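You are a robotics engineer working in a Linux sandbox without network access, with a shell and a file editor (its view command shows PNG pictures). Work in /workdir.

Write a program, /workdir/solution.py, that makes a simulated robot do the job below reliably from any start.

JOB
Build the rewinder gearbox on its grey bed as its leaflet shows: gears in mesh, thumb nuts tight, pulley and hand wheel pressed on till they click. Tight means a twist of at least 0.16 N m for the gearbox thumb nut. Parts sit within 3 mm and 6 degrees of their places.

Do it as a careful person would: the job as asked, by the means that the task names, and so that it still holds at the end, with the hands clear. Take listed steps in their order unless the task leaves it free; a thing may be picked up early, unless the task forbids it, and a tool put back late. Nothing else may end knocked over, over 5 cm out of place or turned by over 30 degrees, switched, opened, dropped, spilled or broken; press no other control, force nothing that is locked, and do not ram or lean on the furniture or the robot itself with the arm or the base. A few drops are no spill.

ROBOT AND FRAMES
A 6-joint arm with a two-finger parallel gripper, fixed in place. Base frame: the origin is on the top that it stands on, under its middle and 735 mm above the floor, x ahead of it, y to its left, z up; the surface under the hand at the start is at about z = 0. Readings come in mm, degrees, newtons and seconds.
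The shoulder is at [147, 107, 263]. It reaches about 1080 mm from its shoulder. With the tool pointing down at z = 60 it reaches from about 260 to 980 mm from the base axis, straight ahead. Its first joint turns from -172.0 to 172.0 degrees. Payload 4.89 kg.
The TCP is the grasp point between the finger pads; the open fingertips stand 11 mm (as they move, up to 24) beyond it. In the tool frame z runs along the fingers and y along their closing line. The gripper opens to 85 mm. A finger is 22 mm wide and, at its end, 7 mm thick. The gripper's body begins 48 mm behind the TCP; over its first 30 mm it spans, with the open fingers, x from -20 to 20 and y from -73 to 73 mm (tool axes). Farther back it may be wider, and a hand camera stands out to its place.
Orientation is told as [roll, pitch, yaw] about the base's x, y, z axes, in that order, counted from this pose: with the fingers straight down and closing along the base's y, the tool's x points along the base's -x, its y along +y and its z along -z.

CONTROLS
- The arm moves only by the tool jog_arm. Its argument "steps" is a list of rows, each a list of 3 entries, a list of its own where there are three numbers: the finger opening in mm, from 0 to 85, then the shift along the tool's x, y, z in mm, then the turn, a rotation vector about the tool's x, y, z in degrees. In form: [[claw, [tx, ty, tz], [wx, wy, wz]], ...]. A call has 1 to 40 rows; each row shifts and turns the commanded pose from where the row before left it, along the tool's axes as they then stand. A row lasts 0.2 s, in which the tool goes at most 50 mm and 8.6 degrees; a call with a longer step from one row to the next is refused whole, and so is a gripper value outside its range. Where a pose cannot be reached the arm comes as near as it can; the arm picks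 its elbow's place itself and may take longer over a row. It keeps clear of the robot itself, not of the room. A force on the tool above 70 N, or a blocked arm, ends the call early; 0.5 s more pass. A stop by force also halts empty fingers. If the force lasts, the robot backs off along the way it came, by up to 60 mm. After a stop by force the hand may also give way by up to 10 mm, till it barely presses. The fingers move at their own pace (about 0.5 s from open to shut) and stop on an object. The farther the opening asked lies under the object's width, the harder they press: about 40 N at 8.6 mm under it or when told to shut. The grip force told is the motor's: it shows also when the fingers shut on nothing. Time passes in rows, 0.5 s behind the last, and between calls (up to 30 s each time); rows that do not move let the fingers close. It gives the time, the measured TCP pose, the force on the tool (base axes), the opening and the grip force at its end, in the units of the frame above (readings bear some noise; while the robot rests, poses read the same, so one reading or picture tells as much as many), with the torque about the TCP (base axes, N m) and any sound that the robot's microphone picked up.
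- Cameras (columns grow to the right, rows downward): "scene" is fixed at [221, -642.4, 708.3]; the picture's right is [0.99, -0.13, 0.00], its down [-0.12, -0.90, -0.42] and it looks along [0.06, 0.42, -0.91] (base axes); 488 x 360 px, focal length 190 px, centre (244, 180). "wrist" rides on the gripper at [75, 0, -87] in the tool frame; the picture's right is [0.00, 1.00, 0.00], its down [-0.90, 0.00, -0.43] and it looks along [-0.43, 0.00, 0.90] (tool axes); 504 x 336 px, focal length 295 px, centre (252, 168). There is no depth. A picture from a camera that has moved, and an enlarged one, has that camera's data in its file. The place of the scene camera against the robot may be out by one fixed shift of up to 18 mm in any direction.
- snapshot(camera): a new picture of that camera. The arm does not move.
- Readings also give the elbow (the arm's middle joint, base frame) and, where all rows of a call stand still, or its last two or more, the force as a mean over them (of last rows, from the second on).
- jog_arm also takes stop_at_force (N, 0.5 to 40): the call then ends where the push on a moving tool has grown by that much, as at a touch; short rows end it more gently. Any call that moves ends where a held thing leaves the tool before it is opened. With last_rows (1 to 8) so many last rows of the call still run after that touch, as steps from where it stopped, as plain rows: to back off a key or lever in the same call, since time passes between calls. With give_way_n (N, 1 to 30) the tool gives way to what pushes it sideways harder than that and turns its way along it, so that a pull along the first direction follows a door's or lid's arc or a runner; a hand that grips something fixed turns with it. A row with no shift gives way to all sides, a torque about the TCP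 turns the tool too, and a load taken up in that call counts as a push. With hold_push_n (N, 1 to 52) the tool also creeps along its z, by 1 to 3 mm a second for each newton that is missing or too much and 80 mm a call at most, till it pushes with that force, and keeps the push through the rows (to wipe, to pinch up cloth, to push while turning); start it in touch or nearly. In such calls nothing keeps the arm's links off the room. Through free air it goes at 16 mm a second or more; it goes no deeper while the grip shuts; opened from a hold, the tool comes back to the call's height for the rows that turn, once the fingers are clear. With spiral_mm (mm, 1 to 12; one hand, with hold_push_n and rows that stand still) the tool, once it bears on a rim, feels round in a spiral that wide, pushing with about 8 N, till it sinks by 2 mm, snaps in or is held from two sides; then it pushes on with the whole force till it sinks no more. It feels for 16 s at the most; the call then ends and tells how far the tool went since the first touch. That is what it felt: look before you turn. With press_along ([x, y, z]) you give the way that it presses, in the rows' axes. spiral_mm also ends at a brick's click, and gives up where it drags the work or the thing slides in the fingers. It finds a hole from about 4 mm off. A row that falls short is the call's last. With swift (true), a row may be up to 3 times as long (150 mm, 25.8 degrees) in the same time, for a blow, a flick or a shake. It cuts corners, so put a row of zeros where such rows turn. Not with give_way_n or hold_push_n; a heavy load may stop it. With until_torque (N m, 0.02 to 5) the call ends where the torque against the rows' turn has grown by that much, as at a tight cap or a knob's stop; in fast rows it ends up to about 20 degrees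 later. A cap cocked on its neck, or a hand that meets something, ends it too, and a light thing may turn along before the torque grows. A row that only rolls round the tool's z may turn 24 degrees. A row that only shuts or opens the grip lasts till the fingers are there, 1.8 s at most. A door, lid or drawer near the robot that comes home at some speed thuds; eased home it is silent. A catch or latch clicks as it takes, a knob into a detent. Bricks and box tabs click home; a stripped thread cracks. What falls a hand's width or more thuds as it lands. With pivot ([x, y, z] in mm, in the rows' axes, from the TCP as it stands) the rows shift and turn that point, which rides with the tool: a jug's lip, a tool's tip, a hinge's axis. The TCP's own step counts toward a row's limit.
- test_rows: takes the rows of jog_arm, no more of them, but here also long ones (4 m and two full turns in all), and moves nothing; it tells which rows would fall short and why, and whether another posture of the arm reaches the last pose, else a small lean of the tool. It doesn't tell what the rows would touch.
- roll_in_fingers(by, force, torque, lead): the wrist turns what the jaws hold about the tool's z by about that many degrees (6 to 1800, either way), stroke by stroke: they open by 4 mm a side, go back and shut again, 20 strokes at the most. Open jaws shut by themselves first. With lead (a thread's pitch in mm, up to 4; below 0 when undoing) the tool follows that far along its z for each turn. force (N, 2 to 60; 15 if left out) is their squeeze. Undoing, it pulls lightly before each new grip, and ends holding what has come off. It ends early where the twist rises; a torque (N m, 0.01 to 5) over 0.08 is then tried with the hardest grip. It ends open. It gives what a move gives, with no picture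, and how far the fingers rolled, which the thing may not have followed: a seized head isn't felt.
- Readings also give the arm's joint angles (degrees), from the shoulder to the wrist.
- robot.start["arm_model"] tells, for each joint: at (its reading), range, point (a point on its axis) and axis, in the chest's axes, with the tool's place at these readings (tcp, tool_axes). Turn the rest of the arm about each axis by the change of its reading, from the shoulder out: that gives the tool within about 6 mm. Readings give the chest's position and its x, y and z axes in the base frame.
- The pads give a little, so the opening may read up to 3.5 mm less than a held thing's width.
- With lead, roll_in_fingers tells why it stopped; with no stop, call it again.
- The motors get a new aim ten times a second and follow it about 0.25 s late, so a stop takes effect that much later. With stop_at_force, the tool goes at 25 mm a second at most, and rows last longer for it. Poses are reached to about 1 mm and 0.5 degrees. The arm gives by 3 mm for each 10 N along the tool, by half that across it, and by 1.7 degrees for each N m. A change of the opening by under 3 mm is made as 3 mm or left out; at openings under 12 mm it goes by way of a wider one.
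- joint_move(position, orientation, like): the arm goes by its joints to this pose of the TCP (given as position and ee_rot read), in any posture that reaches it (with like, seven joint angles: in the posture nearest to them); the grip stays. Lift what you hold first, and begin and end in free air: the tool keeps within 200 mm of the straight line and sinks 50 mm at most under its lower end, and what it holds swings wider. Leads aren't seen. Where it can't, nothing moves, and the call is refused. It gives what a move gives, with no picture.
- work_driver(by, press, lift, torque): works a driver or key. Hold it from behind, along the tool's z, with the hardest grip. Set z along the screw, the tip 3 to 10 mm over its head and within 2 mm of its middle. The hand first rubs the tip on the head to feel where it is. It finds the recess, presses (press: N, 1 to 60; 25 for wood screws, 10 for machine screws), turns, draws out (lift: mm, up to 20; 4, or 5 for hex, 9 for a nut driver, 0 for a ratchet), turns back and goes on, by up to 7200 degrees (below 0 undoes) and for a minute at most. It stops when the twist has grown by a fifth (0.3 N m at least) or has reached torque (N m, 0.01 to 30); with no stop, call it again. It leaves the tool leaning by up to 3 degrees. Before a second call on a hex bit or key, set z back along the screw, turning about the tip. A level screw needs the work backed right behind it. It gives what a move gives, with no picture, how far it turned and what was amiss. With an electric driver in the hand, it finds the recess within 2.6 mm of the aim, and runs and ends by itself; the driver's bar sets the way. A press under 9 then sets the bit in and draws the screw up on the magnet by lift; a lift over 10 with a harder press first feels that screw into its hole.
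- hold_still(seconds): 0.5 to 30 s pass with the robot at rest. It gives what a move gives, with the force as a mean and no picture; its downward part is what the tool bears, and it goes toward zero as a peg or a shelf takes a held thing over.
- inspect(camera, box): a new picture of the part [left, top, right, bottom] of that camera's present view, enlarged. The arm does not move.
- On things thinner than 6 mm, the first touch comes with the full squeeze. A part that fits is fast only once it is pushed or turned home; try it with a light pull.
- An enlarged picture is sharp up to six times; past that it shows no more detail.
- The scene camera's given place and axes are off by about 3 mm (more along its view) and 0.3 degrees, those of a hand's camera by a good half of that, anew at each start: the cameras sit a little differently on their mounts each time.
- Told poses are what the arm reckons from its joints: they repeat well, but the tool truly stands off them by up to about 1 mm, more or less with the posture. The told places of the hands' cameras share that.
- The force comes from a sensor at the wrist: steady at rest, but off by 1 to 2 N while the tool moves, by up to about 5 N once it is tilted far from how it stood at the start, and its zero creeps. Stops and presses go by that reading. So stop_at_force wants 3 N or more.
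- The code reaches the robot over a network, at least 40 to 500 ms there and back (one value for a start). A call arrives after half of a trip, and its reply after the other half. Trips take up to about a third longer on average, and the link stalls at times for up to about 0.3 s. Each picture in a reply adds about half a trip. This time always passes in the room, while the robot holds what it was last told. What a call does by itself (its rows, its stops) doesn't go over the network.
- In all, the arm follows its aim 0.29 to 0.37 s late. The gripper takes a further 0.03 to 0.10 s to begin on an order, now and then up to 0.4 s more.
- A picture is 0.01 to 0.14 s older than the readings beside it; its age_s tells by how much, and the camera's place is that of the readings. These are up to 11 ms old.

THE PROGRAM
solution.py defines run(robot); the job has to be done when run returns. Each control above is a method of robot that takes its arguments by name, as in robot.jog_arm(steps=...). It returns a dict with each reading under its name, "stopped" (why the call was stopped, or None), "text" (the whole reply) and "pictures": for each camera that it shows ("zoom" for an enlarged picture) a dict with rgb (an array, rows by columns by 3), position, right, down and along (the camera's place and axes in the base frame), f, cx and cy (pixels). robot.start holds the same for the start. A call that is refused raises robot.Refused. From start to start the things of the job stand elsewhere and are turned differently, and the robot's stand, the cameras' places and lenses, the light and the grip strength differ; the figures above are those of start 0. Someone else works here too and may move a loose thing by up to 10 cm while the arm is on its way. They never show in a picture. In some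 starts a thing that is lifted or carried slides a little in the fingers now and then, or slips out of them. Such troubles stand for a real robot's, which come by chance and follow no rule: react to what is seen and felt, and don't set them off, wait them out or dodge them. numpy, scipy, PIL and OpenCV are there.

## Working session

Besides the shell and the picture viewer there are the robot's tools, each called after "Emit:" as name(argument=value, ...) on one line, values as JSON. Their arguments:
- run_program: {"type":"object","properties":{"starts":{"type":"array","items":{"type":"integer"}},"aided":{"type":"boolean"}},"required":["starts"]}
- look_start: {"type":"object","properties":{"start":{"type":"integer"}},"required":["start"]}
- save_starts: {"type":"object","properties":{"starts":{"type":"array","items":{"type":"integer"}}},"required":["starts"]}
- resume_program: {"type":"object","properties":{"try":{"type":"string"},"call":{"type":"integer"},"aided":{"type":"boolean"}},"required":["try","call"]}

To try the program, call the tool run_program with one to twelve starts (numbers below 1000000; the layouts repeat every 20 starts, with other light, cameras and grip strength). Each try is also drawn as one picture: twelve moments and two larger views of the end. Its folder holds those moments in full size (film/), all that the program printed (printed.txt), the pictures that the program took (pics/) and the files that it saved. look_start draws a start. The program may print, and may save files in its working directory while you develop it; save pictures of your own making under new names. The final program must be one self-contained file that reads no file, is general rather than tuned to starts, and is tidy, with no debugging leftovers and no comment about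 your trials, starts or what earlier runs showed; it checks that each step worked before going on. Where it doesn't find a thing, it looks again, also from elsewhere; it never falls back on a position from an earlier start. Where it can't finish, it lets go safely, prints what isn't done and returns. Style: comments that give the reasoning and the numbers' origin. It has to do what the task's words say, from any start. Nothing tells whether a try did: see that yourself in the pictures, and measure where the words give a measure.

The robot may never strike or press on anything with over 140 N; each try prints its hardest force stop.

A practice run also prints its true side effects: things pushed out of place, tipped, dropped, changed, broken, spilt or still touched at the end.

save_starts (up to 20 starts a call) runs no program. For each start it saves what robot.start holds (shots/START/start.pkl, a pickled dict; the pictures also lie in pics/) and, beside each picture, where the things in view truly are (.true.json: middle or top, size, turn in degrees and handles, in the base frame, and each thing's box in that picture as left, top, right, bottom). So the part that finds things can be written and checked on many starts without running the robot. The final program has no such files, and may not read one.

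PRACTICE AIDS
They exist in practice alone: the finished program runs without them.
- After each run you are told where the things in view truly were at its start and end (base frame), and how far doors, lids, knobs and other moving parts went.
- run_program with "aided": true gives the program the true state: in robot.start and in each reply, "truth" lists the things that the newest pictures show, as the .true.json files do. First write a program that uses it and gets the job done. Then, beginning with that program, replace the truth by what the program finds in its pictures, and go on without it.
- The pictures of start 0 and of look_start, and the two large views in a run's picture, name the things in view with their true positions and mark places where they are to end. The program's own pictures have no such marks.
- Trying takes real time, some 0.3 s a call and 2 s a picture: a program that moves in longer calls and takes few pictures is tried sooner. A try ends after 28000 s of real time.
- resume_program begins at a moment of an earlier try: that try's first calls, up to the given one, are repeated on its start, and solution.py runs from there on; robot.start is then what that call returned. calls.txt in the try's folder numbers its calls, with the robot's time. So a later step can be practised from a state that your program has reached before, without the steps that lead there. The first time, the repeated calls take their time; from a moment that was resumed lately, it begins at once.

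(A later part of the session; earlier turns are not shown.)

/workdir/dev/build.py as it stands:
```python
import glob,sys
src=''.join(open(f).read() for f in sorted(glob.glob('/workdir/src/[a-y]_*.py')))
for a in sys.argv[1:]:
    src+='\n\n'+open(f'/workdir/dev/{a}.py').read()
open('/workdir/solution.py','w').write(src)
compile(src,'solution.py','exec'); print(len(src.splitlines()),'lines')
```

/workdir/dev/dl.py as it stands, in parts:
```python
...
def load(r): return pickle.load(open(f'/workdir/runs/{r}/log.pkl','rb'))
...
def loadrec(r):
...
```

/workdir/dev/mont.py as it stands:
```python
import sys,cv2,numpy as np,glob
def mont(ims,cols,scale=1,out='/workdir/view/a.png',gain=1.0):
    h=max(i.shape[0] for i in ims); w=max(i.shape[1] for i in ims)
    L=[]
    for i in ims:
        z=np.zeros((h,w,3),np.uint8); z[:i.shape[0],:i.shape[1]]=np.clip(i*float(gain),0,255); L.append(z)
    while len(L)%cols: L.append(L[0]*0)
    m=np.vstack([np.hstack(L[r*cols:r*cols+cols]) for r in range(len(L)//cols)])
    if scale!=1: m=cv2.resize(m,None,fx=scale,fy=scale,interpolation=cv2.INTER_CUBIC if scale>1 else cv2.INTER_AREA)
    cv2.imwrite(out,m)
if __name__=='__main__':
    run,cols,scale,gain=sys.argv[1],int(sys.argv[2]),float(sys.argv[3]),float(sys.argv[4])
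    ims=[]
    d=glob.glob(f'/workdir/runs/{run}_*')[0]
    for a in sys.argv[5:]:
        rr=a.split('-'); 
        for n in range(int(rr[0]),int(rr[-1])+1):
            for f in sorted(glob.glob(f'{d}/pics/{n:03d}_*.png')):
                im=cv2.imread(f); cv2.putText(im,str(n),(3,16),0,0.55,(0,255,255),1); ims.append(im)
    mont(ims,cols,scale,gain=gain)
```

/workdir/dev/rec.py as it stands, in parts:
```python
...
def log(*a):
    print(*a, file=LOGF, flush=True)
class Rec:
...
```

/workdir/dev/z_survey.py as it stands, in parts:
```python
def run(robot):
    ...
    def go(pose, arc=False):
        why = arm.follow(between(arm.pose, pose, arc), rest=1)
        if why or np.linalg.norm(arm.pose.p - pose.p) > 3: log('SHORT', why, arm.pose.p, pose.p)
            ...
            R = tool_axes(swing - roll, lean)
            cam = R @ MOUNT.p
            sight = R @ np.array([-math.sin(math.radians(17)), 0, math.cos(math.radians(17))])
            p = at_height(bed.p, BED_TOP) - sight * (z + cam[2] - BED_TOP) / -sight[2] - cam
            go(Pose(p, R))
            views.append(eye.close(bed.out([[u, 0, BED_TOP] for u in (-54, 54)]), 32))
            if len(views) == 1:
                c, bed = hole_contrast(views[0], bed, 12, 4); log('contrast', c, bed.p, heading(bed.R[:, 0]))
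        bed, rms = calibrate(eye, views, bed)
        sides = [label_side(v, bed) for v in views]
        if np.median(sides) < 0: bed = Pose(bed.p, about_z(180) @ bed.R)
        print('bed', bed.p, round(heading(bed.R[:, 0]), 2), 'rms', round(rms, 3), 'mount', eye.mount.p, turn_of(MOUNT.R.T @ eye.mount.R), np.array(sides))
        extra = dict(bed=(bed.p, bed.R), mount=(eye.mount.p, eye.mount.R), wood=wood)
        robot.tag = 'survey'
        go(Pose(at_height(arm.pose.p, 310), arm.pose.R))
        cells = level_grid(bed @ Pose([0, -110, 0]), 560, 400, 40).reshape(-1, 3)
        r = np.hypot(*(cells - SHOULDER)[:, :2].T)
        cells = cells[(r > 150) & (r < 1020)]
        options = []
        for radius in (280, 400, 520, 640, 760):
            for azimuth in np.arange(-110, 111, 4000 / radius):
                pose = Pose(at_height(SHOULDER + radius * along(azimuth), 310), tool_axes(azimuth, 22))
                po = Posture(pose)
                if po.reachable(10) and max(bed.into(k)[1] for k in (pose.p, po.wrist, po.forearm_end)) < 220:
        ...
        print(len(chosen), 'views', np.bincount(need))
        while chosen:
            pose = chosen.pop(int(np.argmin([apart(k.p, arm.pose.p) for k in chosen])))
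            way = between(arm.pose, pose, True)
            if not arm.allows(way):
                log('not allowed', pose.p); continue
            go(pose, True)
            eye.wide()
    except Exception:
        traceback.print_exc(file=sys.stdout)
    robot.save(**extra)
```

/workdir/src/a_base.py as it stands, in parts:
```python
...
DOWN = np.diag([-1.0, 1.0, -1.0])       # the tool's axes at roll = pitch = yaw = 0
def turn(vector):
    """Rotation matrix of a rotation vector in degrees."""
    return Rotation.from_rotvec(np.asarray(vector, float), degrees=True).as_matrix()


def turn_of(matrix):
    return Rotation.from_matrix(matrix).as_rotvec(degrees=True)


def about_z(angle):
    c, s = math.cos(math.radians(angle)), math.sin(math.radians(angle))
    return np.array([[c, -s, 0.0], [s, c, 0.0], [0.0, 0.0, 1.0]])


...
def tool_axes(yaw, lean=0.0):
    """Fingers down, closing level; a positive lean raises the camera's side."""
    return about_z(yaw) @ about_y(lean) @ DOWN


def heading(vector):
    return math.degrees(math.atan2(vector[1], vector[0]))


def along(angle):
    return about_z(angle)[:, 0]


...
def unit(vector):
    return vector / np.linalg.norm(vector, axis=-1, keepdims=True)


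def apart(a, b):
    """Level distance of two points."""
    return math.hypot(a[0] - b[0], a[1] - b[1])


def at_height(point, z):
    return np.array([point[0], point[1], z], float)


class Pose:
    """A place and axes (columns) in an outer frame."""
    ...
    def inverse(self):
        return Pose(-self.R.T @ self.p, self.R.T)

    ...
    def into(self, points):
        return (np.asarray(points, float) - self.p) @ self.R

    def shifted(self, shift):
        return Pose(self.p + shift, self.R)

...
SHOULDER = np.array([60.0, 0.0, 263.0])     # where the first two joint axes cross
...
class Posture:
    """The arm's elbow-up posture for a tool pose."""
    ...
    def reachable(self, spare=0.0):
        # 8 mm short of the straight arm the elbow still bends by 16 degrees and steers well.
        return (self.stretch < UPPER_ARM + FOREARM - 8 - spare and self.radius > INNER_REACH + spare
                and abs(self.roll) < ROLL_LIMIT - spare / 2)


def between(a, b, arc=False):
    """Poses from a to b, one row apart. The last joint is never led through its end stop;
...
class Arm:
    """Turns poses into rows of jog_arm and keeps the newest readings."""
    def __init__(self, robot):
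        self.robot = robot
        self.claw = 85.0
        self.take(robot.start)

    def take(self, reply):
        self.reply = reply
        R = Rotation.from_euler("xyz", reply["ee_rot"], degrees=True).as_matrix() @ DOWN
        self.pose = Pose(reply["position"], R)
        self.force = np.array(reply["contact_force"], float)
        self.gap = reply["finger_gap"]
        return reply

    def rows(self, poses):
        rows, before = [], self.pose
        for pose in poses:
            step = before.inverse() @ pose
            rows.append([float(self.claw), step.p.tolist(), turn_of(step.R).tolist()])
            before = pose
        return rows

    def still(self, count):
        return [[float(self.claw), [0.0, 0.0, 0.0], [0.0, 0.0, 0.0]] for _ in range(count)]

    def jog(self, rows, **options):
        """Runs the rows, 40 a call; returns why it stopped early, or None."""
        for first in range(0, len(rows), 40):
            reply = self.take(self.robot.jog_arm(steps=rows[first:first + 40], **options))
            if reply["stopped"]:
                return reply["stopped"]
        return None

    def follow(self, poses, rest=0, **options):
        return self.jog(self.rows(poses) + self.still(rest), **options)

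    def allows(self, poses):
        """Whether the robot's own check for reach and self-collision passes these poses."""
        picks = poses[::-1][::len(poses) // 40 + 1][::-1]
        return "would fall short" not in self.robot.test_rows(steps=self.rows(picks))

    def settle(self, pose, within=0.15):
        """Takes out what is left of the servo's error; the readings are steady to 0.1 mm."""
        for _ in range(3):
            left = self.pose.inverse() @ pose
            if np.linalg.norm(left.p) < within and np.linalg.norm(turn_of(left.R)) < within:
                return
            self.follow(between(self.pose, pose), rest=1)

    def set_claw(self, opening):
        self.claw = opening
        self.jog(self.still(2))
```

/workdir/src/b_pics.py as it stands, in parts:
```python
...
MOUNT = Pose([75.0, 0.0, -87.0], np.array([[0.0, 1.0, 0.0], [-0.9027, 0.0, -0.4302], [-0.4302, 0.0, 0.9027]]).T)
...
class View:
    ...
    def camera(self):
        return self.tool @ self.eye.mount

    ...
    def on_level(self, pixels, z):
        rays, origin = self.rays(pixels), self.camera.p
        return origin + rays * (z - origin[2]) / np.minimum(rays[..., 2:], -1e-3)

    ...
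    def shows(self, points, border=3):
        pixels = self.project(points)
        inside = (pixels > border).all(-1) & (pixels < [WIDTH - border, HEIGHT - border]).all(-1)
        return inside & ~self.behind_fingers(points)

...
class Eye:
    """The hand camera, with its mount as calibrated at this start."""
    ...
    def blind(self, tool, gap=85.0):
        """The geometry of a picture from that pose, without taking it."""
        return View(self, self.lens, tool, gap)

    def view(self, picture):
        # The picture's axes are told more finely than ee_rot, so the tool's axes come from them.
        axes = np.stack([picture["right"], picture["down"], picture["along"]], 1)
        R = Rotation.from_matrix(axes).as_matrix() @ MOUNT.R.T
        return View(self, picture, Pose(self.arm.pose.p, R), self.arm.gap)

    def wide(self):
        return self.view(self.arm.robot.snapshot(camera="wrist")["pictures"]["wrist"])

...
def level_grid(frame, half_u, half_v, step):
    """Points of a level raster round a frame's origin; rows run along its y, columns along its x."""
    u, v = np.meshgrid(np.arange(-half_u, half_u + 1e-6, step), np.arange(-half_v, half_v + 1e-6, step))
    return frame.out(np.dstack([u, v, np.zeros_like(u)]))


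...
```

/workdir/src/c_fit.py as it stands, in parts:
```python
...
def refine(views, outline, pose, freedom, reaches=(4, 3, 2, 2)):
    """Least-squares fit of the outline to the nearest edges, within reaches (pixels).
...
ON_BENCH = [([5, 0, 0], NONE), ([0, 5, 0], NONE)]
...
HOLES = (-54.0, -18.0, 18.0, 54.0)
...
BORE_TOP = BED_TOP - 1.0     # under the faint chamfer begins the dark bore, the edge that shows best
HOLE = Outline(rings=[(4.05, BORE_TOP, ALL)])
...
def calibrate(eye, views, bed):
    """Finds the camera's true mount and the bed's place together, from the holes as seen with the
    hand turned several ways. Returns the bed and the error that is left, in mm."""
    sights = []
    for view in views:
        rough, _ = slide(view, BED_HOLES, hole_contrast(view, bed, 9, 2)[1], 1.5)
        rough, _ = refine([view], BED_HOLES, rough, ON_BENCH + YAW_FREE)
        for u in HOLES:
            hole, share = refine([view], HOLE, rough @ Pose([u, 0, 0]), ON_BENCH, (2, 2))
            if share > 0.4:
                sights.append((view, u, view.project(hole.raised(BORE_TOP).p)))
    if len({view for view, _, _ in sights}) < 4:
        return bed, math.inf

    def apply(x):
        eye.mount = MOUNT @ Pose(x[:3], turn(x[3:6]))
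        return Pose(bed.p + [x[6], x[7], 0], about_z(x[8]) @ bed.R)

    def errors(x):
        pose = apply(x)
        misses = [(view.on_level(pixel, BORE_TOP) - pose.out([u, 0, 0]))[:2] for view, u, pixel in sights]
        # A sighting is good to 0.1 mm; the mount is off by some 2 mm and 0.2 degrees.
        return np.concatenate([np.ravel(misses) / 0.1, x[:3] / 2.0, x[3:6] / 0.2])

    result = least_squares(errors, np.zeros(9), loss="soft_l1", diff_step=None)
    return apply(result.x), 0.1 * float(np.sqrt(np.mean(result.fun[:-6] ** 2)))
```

View /workdir/view/a.png

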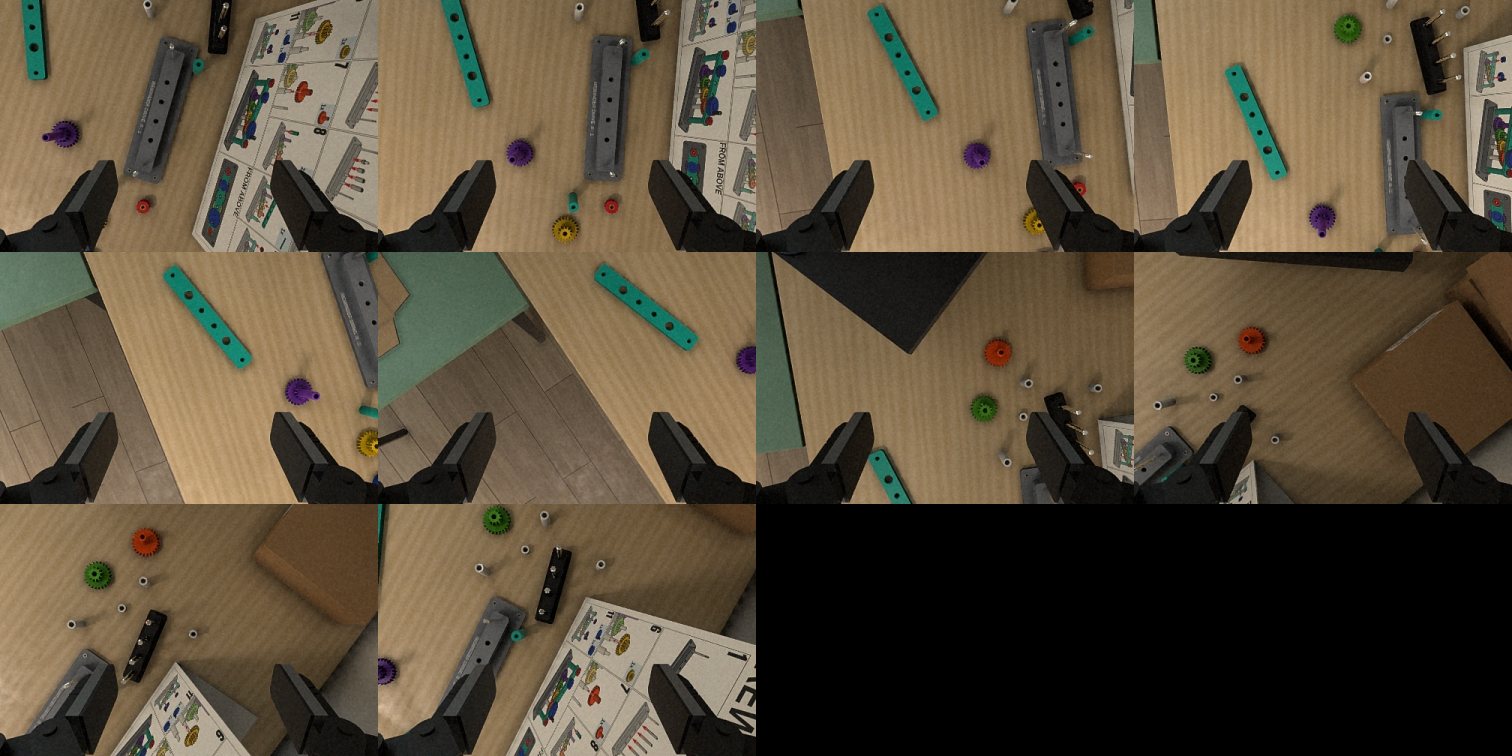

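```bash
cd /workdir && python3 - <<'E'
s=open('src/c_fit.py').read()
s=s.replace("return Pose(bed.p + [x[6], x[7], 0], about_z(x[8]) @ bed.R)","return Pose(bed.p + x[6:9], about_z(x[9]) @ bed.R)")
s=s.replace("misses = [(view.on_level(pixel, BORE_TOP) - pose.out([u, 0, 0]))[:2]","misses = [(view.on_level(pixel, pose.p[2] + BORE_TOP) - pose.out([u, 0, 0]))[:2]")
s=s.replace("least_squares(errors, np.zeros(9), loss=\"soft_l1\", diff_step=None)","least_squares(errors, np.zeros(10), loss=\"soft_l1\")")
open('src/c_fit.py','w').write(s)
E
cat > /tmp/t.py <<'E'
import sys; sys.path.insert(0,'dev')
from dl import *
for r in ('009_start5','009_start0'):
    d=loadrec(r); bed=d['bed']; eye=d['eye']
    vs=[v for v in d['views'] if v.tag=='cal']
    eye.mount=MOUNT
    for k in range(2):
        bed,rms=calibrate(eye,vs,bed); print(bed.p,heading(bed.R[:,0]),eye.mount.p,turn_of(MOUNT.R.T@eye.mount.R),rms)
    for v in vs:
        out=[]
        for u in HOLES:
            h,s=refine([v],HOLE,bed@Pose([u,0,0]),ON_BENCH,(3,2,2))
            out.append(bed.into(h.p)[:2]-[u,0])
        print(round(heading(-v.tool.R[:,0])),v.tool.p-bed.p,np.array(out).ravel())
E
python3 /tmp/t.py
```

```text
[ 558.19 -339.1     1.98] -44.941762088495516 [ 74.94  -2.35 -87.67] [ 0.22 -0.12  0.06] 0.17008688364375404
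[ 558.18 -339.1     1.93] -44.959156210977305 [ 74.82  -2.52 -87.42] [ 0.23 -0.08  0.06] 0.11310218743550689
-47 [ -2.38   7.   196.57] [ 0.12  0.13  0.09  0.02  0.21 -0.15  0.11 -0.12]
23 [ 15.22   6.7  127.87] [-0.13  0.01 -0.07  0.01 -0.05  0.03 -0.08 -0.01]
93 [  1.52  16.7  127.77] [ 0.07  0.03  0.03  0.03 -0.06  0.16 -0.19  0.24]
24 [ 54.82  22.9  148.67] [-0.03 -0.03 -0.01 -0.03 -0.01  0.01 -0.01  0.05]
-47 [ 12.02 -10.   128.17] [-0.03  0.05  0.1  -0.2   0.   -0.13  0.01 -0.2 ]
-117 [ -4.68 -12.1  128.17] [-0.07 -0.05 -0.03 -0.03 -0.04 -0.03 -0.11  0.03]
173 [-13.08   2.5  128.07] [ 0.3  -0.24  0.28 -0.25  0.21 -0.13  0.17 -0.14]
-117 [  4.32   4.4  188.77] [-0.09  0.07 -0.01  0.04 -0.03  0.07  0.    0.11]
[ 523.24 -373.88    2.79] -45.073541037844294 [ 74.52  -0.09 -87.17] [0.03 0.13 0.06] 0.2679197953456592
[ 523.15 -373.64    2.59] -45.22138851700264 [ 73.9   -0.24 -85.73] [0.06 0.16 0.03] 0.26544164203584464
-52 [ -5.05   2.84 198.01] [ 0.27 -0.26  0.44 -0.29  0.21 -0.21  0.2  -0.28]
18 [ 13.55   4.34 128.01] [-0.13 -0.12 -0.   -0.15 -0.04 -0.22 -0.23 -0.27]
88 [ -0.25  15.24 127.51] [-0.17  0.05  0.01  0.04  0.15  0.12 -0.07  0.1 ]
18 [ 53.55  17.44 147.41] [-0.22  0.24 -0.25  0.18 -0.15  0.17 -0.22  0.16]
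-52 [  8.85 -11.36 127.31] [ 0.33 -0.33  0.51 -0.3   0.57 -0.22  0.56 -0.34]
-122 [ -8.55 -11.86 127.21] [-0.28 -0.   -0.26  0.02 -0.17  0.02 -0.12  0.07]
168 [-14.95   2.84 127.11] [ 0.24 -0.31  0.22 -0.16  0.24 -0.25  0.17 -0.17]
-122 [  0.25   3.34 187.41] [-0.21  0.29 -0.24  0.26 -0.19  0.28 -0.19  0.25]
```

```bash
cd /workdir && cat > /tmp/t.py <<'E'
import sys; sys.path.insert(0,'dev')
from dl import *
for r in ('009_start5','009_start0'):
    d=loadrec(r)
    for v,l in zip(d['views'],d['pics']):
        if v.tag in('cal','over') or v.n>40:
            print(v.tag,np.array(l['pic']['position'])-(v.tool@MOUNT).p, l['pic'].get('age_s'), l['pic']['position'], l['pic']['right'],l['pic']['f'],l['pic']['cx'],l['pic']['cy'])
E
python3 /tmp/t.py | cut -c1-210
```

```text
over [ 0.86  0.02 -0.17] 0.029 [379.4  -0.2 480.5] [-0.  1. -0.] 294.8 252.0 168.0
cal [ 0.57  0.57 -0.07] 0.027 [ 505.  -277.   285.5] [0.73 0.68 0.  ] 550.4 252.0 257.6
cal [0.64 0.3  0.09] 0.041 [ 505.7 -362.1  217.2] [-0.4   0.92  0.  ] 627.0 248.8 261.6
cal [ 0.61 -0.29  0.35] 0.049 [ 564.5 -397.4  217.2] [-1.   -0.06 -0.  ] 485.6 258.6 250.4
cal [0.78 0.15 0.32] 0.025 [ 579.7 -331.6  259.5] [-0.4   0.92  0.01] 739.3 253.3 278.3
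cal [0.91 0.11 0.2 ] 0.055 [ 519.6 -294.   217. ] [ 0.73  0.69 -0.  ] 406.0 252.0 231.3
cal [1.23 0.04 0.28] 0.029 [ 588.4 -284.3  217.5] [ 0.89 -0.45  0.  ] 619.2 258.3 262.5
cal [ 0.86  0.14 -0.16] 0.037 [ 620.3 -344.9  217. ] [-0.11 -0.99  0.  ] 467.3 247.2 247.2
cal [ 0.98  0.14 -0.11] 0.055 [ 597.5 -267.6  277.5] [ 0.89 -0.45 -0.  ] 812.0 258.9 291.9
survey [ 0.82 -0.19  0.25] 0.042 [ 207.4 -192.8  417.7] [ 0.79  0.61 -0.01] 294.8 252.0 168.0
survey [ 0.75 -0.07  0.12] 0.041 [302.1  17.2 420. ] [-0.07  1.    0.  ] 294.8 252.0 168.0
survey [0.76 0.23 0.04] 0.034 [418.4 -63.3 418.6] [0.17 0.99 0.  ] 294.8 252.0 168.0
survey [0.97 0.12 0.2 ] 0.05 [ 521.3 -146.7  419.4] [ 0.3   0.95 -0.  ] 294.8 252.0 168.0
over [-0.04 -1.06 -0.27] 0.025 [ 335.5 -160.2  479.5] [0.5  0.87 0.  ] 294.8 252.0 168.0
cal [-0.21 -0.78 -0.08] 0.022 [ 472.3 -312.   287.5] [ 0.79  0.61 -0.  ] 556.6 251.1 262.4
cal [ 0.19 -0.7   0.13] 0.046 [ 465.6 -393.4  217.7] [-0.31  0.95  0.  ] 619.2 245.7 266.7
cal [-0.19 -0.91  0.09] 0.039 [ 520.2 -434.6  216.9] [-1.    0.04  0.  ] 505.5 260.6 252.0
cal [-0.02 -0.58 -0.21] 0.042 [ 541.7 -368.2  258.6] [-0.31  0.95  0.  ] 707.6 249.6 273.6
cal [-0.37 -0.54 -0.49] 0.045 [ 485.6 -326.6  216.6] [0.79 0.61 0.  ] 406.0 256.1 231.3
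cal [ 0.06 -1.05 -0.2 ] 0.028 [ 555.  -323.6  216.8] [ 0.84 -0.54 -0.  ] 611.5 257.2 259.3
cal [-0.15 -0.59  0.27] 0.022 [ 582.  -386.8  216.5] [-0.21 -0.98  0.  ] 450.3 247.4 244.4
cal [-0.1  -0.73 -0.06] 0.025 [ 562.7 -307.7  277.3] [ 0.85 -0.53  0.  ] 798.9 257.4 287.2
survey [-0.13 -1.02 -0.01] 0.032 [418.2 -64.4 418.9] [0.18 0.98 0.  ] 294.8 252.0 168.0
survey [ 0.02 -0.83 -0.03] 0.048 [ 588.4 -291.5  419.9] [ 0.48  0.88 -0.  ] 294.8 252.0 168.0
```

```bash
cd /workdir && cat > dev/z_t.py <<'E'
def run(robot):
    robot = Rec(robot)
    arm = Arm(robot); eye = Eye(arm)
    p = robot.start['pictures']['wrist']
    print('start', np.array(p['position']) - (eye.view(p).tool @ MOUNT).p)
    for tgt, yaw in (([560, -100, 300], 40), ([500, -250, 200], -60), ([500, -250, 150], -60), ([501, -250, 150], -60)):
        pose = Pose(tgt, tool_axes(yaw))
        arm.follow(between(arm.pose, pose), rest=1)
        print('moved', arm.pose.p - pose.p, turn_of(arm.pose.R @ pose.R.T))
        for k in range(4):
            p = robot.snapshot(camera='wrist')['pictures']['wrist']; v = eye.view(p)
            print('   pic', np.array(p['position']) - v.tool.R @ MOUNT.p - pose.p, turn_of(v.tool.R @ pose.R.T))
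            if k < 2:
                arm.take(robot.hold_still(seconds=0.5))
            else:
                arm.jog(arm.still(1))
            print('   told', arm.pose.p - pose.p, turn_of(arm.pose.R @ pose.R.T))
E
python3 dev/build.py rec z_t
```

```text
618 lines
```

Emit:
run_program(starts=[0], aided=true)

```text
start 0: the program ran to its end; ended at 26 s after 36 calls; force stops 0; side effects: none; picture: runs/010_start0/film.png
truly, at the start (base frame, mm): purple gear wheel middle [677.0, -606.0, 31.0], turned 49.0 degrees; green gear wheel middle [337.0, -111.0, 10.0], turned -48.0 degrees; yellow gear wheel middle [763.0, -530.0, 10.0], turned 40.0 degrees; steel shaft middle [504.0, -245.0, 40.0], turned -17.0 degrees; orange gear wheel middle [384.0, -25.0, 16.0], turned -109.0 degrees; cover pillar middle [683.0, -460.0, 25.0], turned -88.0 degrees; cover pillar middle [540.0, -615.0, 25.0], turned 13.0 degrees; gearbox cover middle [409.0, -528.0, 4.0], turned -70.0 degrees; gearbox thumb nut middle [478.0, -443.0, 7.0], turned 23.0 degrees; gearbox thumb nut middle [875.0, -353.0, 7.0], turned -139.0 degrees; belt pulley middle [619.0, -326.0, 7.0], turned 21.0 degrees; hand wheel middle [599.0, -676.0, 19.0], turned 119.0 degrees; gearbox leaflet middle [686.0, -181.0, 133.0], turned -44.0 degrees; shaft rack middle [455.0, -230.0, 10.0], turned -17.0 degrees
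truly, at the end (base frame, mm): steel shaft middle [406.0, -215.0, 40.0], turned -17.0 degrees; short gear spacer middle [401.0, -370.0, 4.0], turned -22.0 degrees; purple gear wheel middle [677.0, -606.0, 31.0], turned 49.0 degrees; steel shaft middle [439.0, -225.0, 40.0], turned -17.0 degrees; green gear wheel middle [337.0, -111.0, 10.0], turned -48.0 degrees; steel shaft middle [471.0, -235.0, 40.0], turned -17.0 degrees; yellow gear wheel middle [763.0, -530.0, 10.0], turned 40.0 degrees; steel shaft middle [504.0, -245.0, 40.0], turned -17.0 degrees; orange gear wheel middle [384.0, -25.0, 16.0], turned -109.0 degrees; cover pillar middle [683.0, -460.0, 25.0], turned -88.0 degrees; cover pillar middle [540.0, -615.0, 25.0], turned 13.0 degrees; gearbox cover middle [409.0, -528.0, 4.0], turned -70.0 degrees; gearbox thumb nut middle [478.0, -443.0, 7.0], turned 23.0 degrees; gearbox thumb nut middle [875.0, -353.0, 7.0], turned -139.0 degrees; belt pulley middle [619.0, -326.0, 7.0], turned 21.0 degrees; hand wheel middle [599.0, -676.0, 19.0], turned 119.0 degrees
start [-0.19 -1.28  0.03]
moved [ 0.4 -0.5  0. ] [-0.14  0.01 -0.1 ]
   pic [ 0.56 -1.3  -0.08] [-0.03  0.16 -0.17]
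   told [ 0.3 -0.7  0. ] [-0.14  0.01 -0.2 ]
   pic [ 0.51 -1.43 -0.06] [-0.01  0.15 -0.22]
   told [ 0.3 -0.7  0. ] [-0.14  0.01 -0.2 ]
   pic [ 0.51 -1.43 -0.06] [-0.01  0.15 -0.22]
   told [ 0.3 -0.7  0. ] [-0.14  0.01 -0.2 ]
   pic [ 0.51 -1.43 -0.06] [-0.01  0.15 -0.22]
   told [ 0.3 -0.7  0. ] [-0.14  0.01 -0.2 ]
moved [0.5 0.5 0.2] [0.09 0.05 0.1 ]
   pic [ 0.33 -0.29 -0.04] [0.21 0.16 0.07]
   told [0.5 0.5 0.1] [0.09 0.05 0.2 ]
   pic [ 0.39 -0.26 -0.14] [0.2  0.17 0.13]
   told [0.5 0.5 0.1] [0.09 0.05 0.2 ]
   pic [ 0.29 -0.26 -0.14] [0.2  0.17 0.13]
   told [0.5 0.5 0.1] [0.09 0.05 0.2 ]
   pic [ 0.29 -0.26 -0.14] [0.2  0.17 0.13]
   told [0.5 0.5 0.1] [0.09 0.05 0.2 ]
moved [0.1 0.3 0.1] [0.09 0.05 0.2 ]
   pic [-0.23 -0.43 -0.17] [0.22 0.18 0.13]
   told [0.2 0.3 0.2] [0.09 0.05 0.2 ]
   pic [-0.22 -0.44  0.04] [0.21 0.18 0.13]
   told [0.2 0.3 0.2] [0.09 0.05 0.2 ]
   pic [-0.22 -0.44  0.04] [0.22 0.18 0.14]
   told [0.2 0.3 0.2] [0.09 0.05 0.2 ]
   pic [-0.22 -0.44  0.04] [0.22 0.18 0.14]
   told [0.1 0.3 0.2] [0.09 0.05 0.2 ]
moved [-0.2 -0.8 -0.1] [ 0.09  0.05 -0.3 ]
   pic [-0.26 -1.68 -0.24] [ 0.2   0.17 -0.36]
   told [-0.2 -0.8  0. ] [ 0.09  0.05 -0.3 ]
   pic [-0.26 -1.58 -0.24] [ 0.2   0.17 -0.35]
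   told [-0.2 -0.8  0. ] [ 0.09  0.05 -0.3 ]
   pic [-0.26 -1.58 -0.24] [ 0.2   0.17 -0.35]
   told [-0.2 -0.8  0. ] [ 0.09  0.05 -0.3 ]
   pic [-0.26 -1.58 -0.24] [ 0.2   0.17 -0.35]
   told [-0.2 -0.8  0. ] [ 0.09  0.05 -0.3 ]
```

```bash
cd /workdir && cat > dev/z_t.py <<'E'
def run(robot):
    robot = Rec(robot)
    arm = Arm(robot); eye = Eye(arm)
    pose = Pose([600, -134, 300], tool_axes(0))
    arm.follow(between(arm.pose, pose), rest=1)
    def show(t):
        log('R', t, arm.pose.p - pose.p, turn_of(arm.pose.R @ pose.R.T), arm.reply['joint angles'])
    show('first')
    for axis, step in ((1, 0.3), (0, 0.3), (2, 0.3)):
        total = 0
        for s in [1] * 5 + [-1] * 7 + [1] * 2:
            d = [0., 0., 0.]; d[axis] = s * step; total += s * step
            arm.jog([[85., d, [0., 0., 0.]]] + arm.still(1)); show(f'{axis} {total:.1f}')
    for d in ([0, 5, 0], [0, -5, 0], [0, -5, 0], [0, 5, 0], [5, 0, 0], [-5, 0, 0], [0, 0, 20], [0, 0, 20], [0, 0, -40]):
        arm.jog([[85., d, [0., 0., 0.]]] + arm.still(1)); show(d)
E
python3 dev/build.py rec z_t
```

```text
616 lines
```

Emit:
run_program(starts=[0], aided=true)

```text
start 0: the program ran to its end; ended at 59 s after 52 calls; force stops 0; side effects: none; picture: runs/011_start0/film.png
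truly, at the start (base frame, mm): purple gear wheel middle [677.0, -606.0, 31.0], turned 49.0 degrees; green gear wheel middle [337.0, -111.0, 10.0], turned -48.0 degrees; yellow gear wheel middle [763.0, -530.0, 10.0], turned 40.0 degrees; steel shaft middle [504.0, -245.0, 40.0], turned -17.0 degrees; orange gear wheel middle [384.0, -25.0, 16.0], turned -109.0 degrees; cover pillar middle [683.0, -460.0, 25.0], turned -88.0 degrees; cover pillar middle [540.0, -615.0, 25.0], turned 13.0 degrees; gearbox cover middle [409.0, -528.0, 4.0], turned -70.0 degrees; gearbox thumb nut middle [478.0, -443.0, 7.0], turned 23.0 degrees; gearbox thumb nut middle [875.0, -353.0, 7.0], turned -139.0 degrees; belt pulley middle [619.0, -326.0, 7.0], turned 21.0 degrees; hand wheel middle [599.0, -676.0, 19.0], turned 119.0 degrees; gearbox leaflet middle [686.0, -181.0, 133.0], turned -44.0 degrees; shaft rack middle [455.0, -230.0, 10.0], turned -17.0 degrees
truly, at the end (base frame, mm): purple gear wheel middle [677.0, -606.0, 31.0], turned 49.0 degrees; green gear wheel middle [337.0, -111.0, 10.0], turned -48.0 degrees; yellow gear wheel middle [763.0, -530.0, 10.0], turned 40.0 degrees; steel shaft middle [504.0, -245.0, 40.0], turned -17.0 degrees; orange gear wheel middle [384.0, -25.0, 16.0], turned -109.0 degrees; cover pillar middle [683.0, -460.0, 25.0], turned -88.0 degrees; cover pillar middle [540.0, -615.0, 25.0], turned 13.0 degrees; gearbox cover middle [409.0, -528.0, 4.0], turned -70.0 degrees; gearbox thumb nut middle [478.0, -443.0, 7.0], turned 23.0 degrees; gearbox thumb nut middle [875.0, -353.0, 7.0], turned -139.0 degrees; belt pulley middle [619.0, -326.0, 7.0], turned 21.0 degrees; hand wheel middle [599.0, -676.0, 19.0], turned 119.0 degrees;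 gearbox leaflet middle [686.0, -181.0, 133.0], turned -44.0 degrees; shaft rack middle [455.0, -230.0, 10.0], turned -17.0 degrees
```

```bash
cd /workdir && grep '^R' runs/011_start0/dev.txt | cut -d']' -f1-3 | cut -c1-62
```

```text
R first [-0.1 -0.1  0.3] [-0.  -0.1 -0.1] [-27.9, 10.0, 0.0, 1
R 1 0.3 [-0.1 -0.5  0.1] [ 0.1 -0.1 -0.1] [-28.0, 10.0, 0.0, 1
R 1 0.6 [0.1 0.5 0.1] [ 0.1 -0.1 -0.1] [-27.9, 10.0, 0.0, 100.
R 1 0.9 [0.1 0.4 0.1] [ 0.1 -0.1 -0.1] [-27.9, 10.0, 0.0, 100.
R 1 1.2 [0.1 0.4 0.1] [ 0.1 -0.1 -0.1] [-27.9, 10.0, 0.0, 100.
R 1 1.5 [0.1 0.4 0.1] [ 0.1 -0.1 -0.1] [-27.9, 10.0, 0.0, 100.
R 1 1.2 [0.1 0.5 0.1] [ 0.1 -0.1 -0.1] [-27.9, 10.0, 0.0, 100.
R 1 0.9 [0.1 0.5 0.1] [ 0.1 -0.1 -0.1] [-27.9, 10.0, 0.0, 100.
R 1 0.6 [0.1 0.4 0.1] [ 0.1 -0.1 -0.1] [-27.9, 10.0, 0.0, 100.
R 1 0.3 [0.1 0.4 0.1] [ 0.1 -0.1 -0.1] [-27.9, 10.0, 0.0, 100.
R 1 -0.0 [ 0.2 -0.5  0. ] [ 0.1 -0.1 -0.1] [-28.0, 10.0, 0.0, 
R 1 -0.3 [ 0.2 -0.4  0. ] [ 0.1 -0.1 -0.1] [-28.0, 10.0, 0.0, 
R 1 -0.6 [ 0.2 -0.4  0. ] [ 0.1 -0.1 -0.1] [-28.0, 10.0, 0.0, 
R 1 -0.3 [ 0.2 -0.4  0. ] [ 0.1 -0.1 -0.1] [-28.0, 10.0, 0.0, 
R 1 -0.0 [ 0.2 -0.4  0. ] [ 0.1 -0.1 -0.1] [-28.0, 10.0, 0.0, 
R 0 0.3 [ 0.2 -0.4  0. ] [ 0.1 -0.1 -0.1] [-28.0, 10.0, 0.0, 1
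R 0 0.6 [ 0.2 -0.4  0. ] [ 0.1 -0.1 -0.1] [-28.0, 10.0, 0.0, 1
R 0 0.9 [ 0.2 -0.4  0. ] [ 0.1 -0.1 -0.1] [-28.0, 10.0, 0.0, 1
R 0 1.2 [-0.9 -0.4  0.1] [ 0.1 -0.1 -0.1] [-28.0, 9.8, 0.0, 10
R 0 1.5 [-0.9 -0.4  0.1] [ 0.1 -0.1 -0.1] [-28.0, 9.9, 0.0, 10
R 0 1.2 [-0.9 -0.4  0.1] [ 0.1 -0.1 -0.1] [-28.0, 9.9, 0.0, 10
R 0 0.9 [-0.9 -0.4  0.1] [ 0.1 -0.1 -0.1] [-28.0, 9.9, 0.0, 10
R 0 0.6 [ 0.1 -0.3 -0.1] [ 0.1 -0.  -0.1] [-28.0, 10.0, 0.0, 1
R 0 0.3 [ 0.  -0.4 -0.1] [ 0.1 -0.1 -0.1] [-28.0, 10.0, 0.0, 1
R 0 -0.0 [ 0.  -0.4 -0.1] [ 0.1 -0.1 -0.1] [-28.0, 10.0, 0.0, 
R 0 -0.3 [ 0.9 -0.7 -0.2] [ 0.1 -0.  -0.1] [-27.9, 10.1, 0.0, 
R 0 -0.6 [ 0.9 -0.7 -0.1] [ 0.1 -0.1 -0.1] [-27.9, 10.1, 0.0, 
R 0 -0.3 [ 0.9 -0.7 -0.1] [ 0.1 -0.1 -0.1] [-27.9, 10.1, 0.0, 
R 0 -0.0 [ 0.4 -0.7 -0.1] [ 0.1 -0.1 -0.1] [-27.9, 10.0, 0.0, 
R 2 0.3 [ 0.4 -0.6 -0.1] [ 0.1 -0.1 -0.1] [-27.9, 10.0, 0.0, 1
R 2 0.6 [ 0.4 -0.7 -0.1] [ 0.1 -0.1 -0.1] [-27.9, 10.0, 0.0, 1
R 2 0.9 [ 0.4 -0.4 -1. ] [ 0.1 -0.1 -0.1] [-27.9, 10.1, 0.0, 1
R 2 1.2 [ 0.4 -0.4 -0.9] [ 0.1 -0.1 -0.1] [-27.9, 10.1, 0.0, 1
R 2 1.5 [ 0.4 -0.4 -0.9] [ 0.1 -0.1 -0.1] [-27.9, 10.1, 0.0, 1
R 2 1.2 [ 0.4 -0.4 -0.9] [ 0.1 -0.1 -0.1] [-27.9, 10.1, 0.0, 1
R 2 0.9 [ 0.4 -0.4 -0.9] [ 0.1 -0.1 -0.1] [-27.9, 10.1, 0.0, 1
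R 2 0.6 [ 0.4 -0.4 -0.9] [ 0.1 -0.1 -0.1] [-27.9, 10.1, 0.0, 1
R 2 0.3 [ 0.2 -0.5 -0.2] [ 0.1 -0.1 -0.1] [-27.9, 10.0, 0.0, 1
R 2 -0.0 [ 0.2 -0.5 -0.3] [ 0.1 -0.1 -0.1] [-27.9, 10.0, 0.0, 
R 2 -0.3 [ 0.2 -0.5 -0.2] [ 0.1 -0.1 -0.1] [-27.9, 10.0, 0.0, 
R 2 -0.6 [ 0.2 -0.6  0.6] [ 0.1 -0.1 -0.1] [-27.9, 10.0, 0.0, 
R 2 -0.3 [ 0.2 -0.6  0.6] [ 0.1 -0.1 -0.1] [-27.9, 10.0, 0.0, 
R 2 -0.0 [ 0.2 -0.6  0.6] [ 0.1 -0.1 -0.1] [-27.9, 10.0, 0.0, 
R [0, 5, 0] [ 0.1  4.6 -0.1] [ 0.1 -0.1 -0.1
R [0, -5, 0] [ 0.4 -0.6 -0.1] [ 0.1 -0.1 -0.1
R [0, -5, 0] [ 0.6 -5.8 -0.3] [ 0.1 -0.  -0.1
R [0, 5, 0] [ 0.4 -0.8 -0.1] [ 0.1 -0.1 -0.1
R [5, 0, 0] [-4.9  0.1 -0.4] [ 0.1 -0.1 -0.1
R [-5, 0, 0] [ 0.4 -0.5 -0.1] [ 0.1 -0.  -0.1
R [0, 0, 20] [  0.1  -0.6 -20.4] [ 0.1 -0.1 -0.1
R [0, 0, 20] [  0.   -0.5 -39.9] [ 0.1 -0.  -0.1
R [0, 0, -40] [ 0.1 -0.5 -0.3] [ 0.1 -0.1 -0.1
```

```bash
cd /workdir && cat > /tmp/t.py <<'E'
import sys; sys.path.insert(0,'dev')
from dl import *
A=[]
for s in range(20):
    d=pickle.load(open(f'shots/{s}/start.pkl','rb')); p=d['pictures']['wrist']
    Rt=Rotation.from_euler('xyz',d['ee_rot'],degrees=True).as_matrix()@DOWN
    Rp=Rotation.from_matrix(np.stack([p['right'],p['down'],p['along']],1)).as_matrix()@MOUNT.R.T
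    A.append(np.r_[turn_of(Rt@DOWN.T),turn_of(Rp@DOWN.T),np.array(p['position'])-d['position']-Rt@MOUNT.p,d['position']])
A=np.array(A); print(A[:8]); print(A.mean(0)); print(A.std(0)); print((A[:,3:6]-A[:,:3]).std(0)); print(A[:,9:].min(0),A[:,9:].max(0))
E
python3 /tmp/t.py
```

```text
[[   0.1    -0.1    -0.1     0.17    0.06   -0.18    0.05   -1.28    0.23  588.4  -253.    283.9 ]
 [   0.      0.      0.     -0.09    0.02    0.01    1.     -0.2     0.    621.5   171.6   368.9 ]
 [   0.      0.      0.      0.04   -0.01   -0.02    0.6    -0.5     0.2   523.    -65.3   278.7 ]
 [   0.      0.      0.      0.09   -0.02    0.03    0.3     0.7     0.    237.8  -543.8   275.7 ]
 [   0.      0.      0.     -0.01    0.1     0.02    0.8     0.1     0.4   372.   -456.1   363.5 ]
 [   0.      0.      0.      0.02   -0.03    0.06    0.6     0.4    -0.1   639.4    39.8   375.1 ]
 [   0.      0.      0.      0.02    0.      0.06    0.5     0.8     0.    257.   -578.3   332.6 ]
 [   0.      0.      0.     -0.04    0.02    0.03   -0.9     0.3    -0.2   521.4  -305.6   345.3 ]]
[   0.     -0.      0.01    0.      0.01    0.02    0.14   -0.01   -0.    444.93 -220.85  328.93]
[  0.05   0.04   0.04   0.06   0.05   0.06   0.58   0.7    0.19 126.58 261.44  31.36]
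[0.06 0.05 0.05]
[ 237.8 -578.3  275.7] [639.4 487.2 376.5]
```

```bash
cd /workdir && cat > /tmp/t.py <<'E'
import sys; sys.path.insert(0,'dev')
from dl import *
for r in ('009_start5','009_start0'):
  for w in (0,0.5,1):
    d=loadrec(r); bed=d['bed']; eye=d['eye']
    diffs=np.array([np.array(l['pic']['position'])-(v.tool@MOUNT).p for v,l in zip(d['views'],d['pics'])])
    for v,k in zip(d['views'],diffs): v.tool=v.tool.shifted(w*(k-diffs.mean(0)))
    vs=[v for v in d['views'] if v.tag=='cal']
    for k in range(2):
        bed,rms=calibrate(eye,vs,bed)
    print(w,bed.p,round(heading(bed.R[:,0]),2),eye.mount.p,turn_of(MOUNT.R.T@eye.mount.R),rms)
E
python3 /tmp/t.py
```

```text
0 [ 558.18 -339.1     1.94] -44.97 [ 74.82  -2.52 -87.43] [ 0.23 -0.09  0.08] 0.11117893726782031
0.5 [ 558.18 -339.14    1.65] -44.9 [ 75.15  -2.81 -86.99] [ 0.12 -0.03  0.02] 0.08875509501619838
1 [ 558.18 -339.18    1.38] -44.8 [ 75.42  -3.02 -86.62] [ 0.02  0.01 -0.06] 0.1098450216669658
0 [ 523.13 -373.64    2.52] -45.22 [ 73.88  -0.1  -85.56] [0.06 0.13 0.01] 0.24673645170477287
0.5 [ 523.11 -373.66    2.36] -45.19 [ 74.07  -0.22 -85.31] [ 0.01  0.16 -0.02] 0.2080300671808487
1 [ 523.11 -373.66    2.27] -45.17 [ 74.35  -0.4  -85.14] [-0.06  0.21 -0.03] 0.21020682995858328
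```

```bash
cd /workdir && python3 - <<'E'
s=open('src/a_base.py').read()
s=s.replace('''        self.claw = 85.0
        self.take(robot.start)

    def take(self, reply):
        self.reply = reply
        R = Rotation.from_euler("xyz", reply["ee_rot"], degrees=True).as_matrix() @ DOWN
        self.pose = Pose(reply["position"], R)
''','''        self.claw = 85.0
        self.take(robot.start)

    def take(self, reply):
        self.reply = reply
        R = Rotation.from_euler("xyz", reply["ee_rot"], degrees=True).as_matrix() @ DOWN
        self.pose = self.aim = Pose(reply["position"], R)
''')
s=s.replace("rows, before = [], self.pose","rows, before = [], self.aim")
s=s.replace('''        return self.jog(self.rows(poses) + self.still(rest), **options)
''','''        stopped = self.jog(self.rows(poses) + self.still(rest), **options)
        miss = poses[-1].inverse() @ self.pose
        if not stopped and np.linalg.norm(miss.p) < 2.0:
            # Rows count from the commanded pose, round which the servo lands within 0.6 mm.
            # Only a share of each miss is therefore put down to a wrong idea of that pose.
            self.aim = poses[-1] @ Pose(0.4 * miss.p, turn(0.4 * turn_of(miss.R)))
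        return stopped
''')
i=s.index("    def settle("); j=s.index("    def set_claw")
s=s[:i]+s[j:]
s=s.replace("        self.jog(self.still(2))","        self.follow([self.aim], rest=1)")
open('src/a_base.py','w').write(s)
s=open('dev/z_survey.py').read()
i=s.index("        cells = level_grid"); j=s.index("    except Exception")
s=s[:i]+'''        cells = level_grid(bed @ Pose([0, -50, 0]), 560, 320, 40).reshape(-1, 3)
        r = np.hypot(*(cells - SHOULDER)[:, :2].T); q = bed.into(cells)
        cells = cells[(r > 170) & (r < 1020) & ~((np.abs(q[:, 0]) < 210) & (q[:, 1] > 150))]
        options = []
        for radius, lean in ((300, 22), (420, 22), (540, 22), (650, 22), (720, 12), (800, 0), (860, -8)):
            for azimuth in np.arange(-100, 101, 3000 / radius):
                pose = Pose(at_height(SHOULDER + radius * along(azimuth), 310), tool_axes(azimuth, lean))
                po = Posture(pose)
                if po.reachable(10) and max(bed.into(k)[1] for k in (pose.p, po.wrist, po.forearm_end)) < 240:
                    v = eye.blind(pose)
                    options.append((pose, v.shows(cells, 15) & (unit(v.camera.p - cells)[:, 2] > 0.78)))
        need = np.full(len(cells), 2); n = 0
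        while options:
            gains = np.array([(need[k[1]] ** 2).sum() for k in options])
            if max(gains) < 8: break
            pose, seen = options.pop(int(np.argmax(gains / [600 + apart(k[0].p, arm.pose.p) for k in options])))
            if not arm.allows(between(arm.pose, pose, True)):
                log('not allowed', pose.p); continue
            go(pose, True); eye.wide(); n += 1
            need[seen] = np.maximum(need[seen] - 1, 0)
            options = [k for k in options if apart(k[0].p, pose.p) > 90]
        print(n, 'views', np.bincount(need))
'''+s[j:]
s=s.replace("""        print('bed', bed.p, round(heading(bed.R[:, 0]), 2), 'rms', round(rms, 3), 'mount', eye.mount.p, turn_of(MOUNT.R.T @ eye.mount.R), np.array(sides))""","""        print('bed', bed.p, round(heading(bed.R[:, 0]), 2), 'rms', round(rms, 3), eye.mount.p, round(np.min(np.array(sides) * np.sign(np.median(sides))), 3))""")
s=s.replace("        bed, rms = calibrate(eye, views, bed)\n","        bed, rms = calibrate(eye, views, bed)\n        bed, rms = calibrate(eye, views, bed)\n")
open('dev/z_survey.py','w').write(s)
E
python3 dev/build.py rec z_survey
```

```text
663 lines
```

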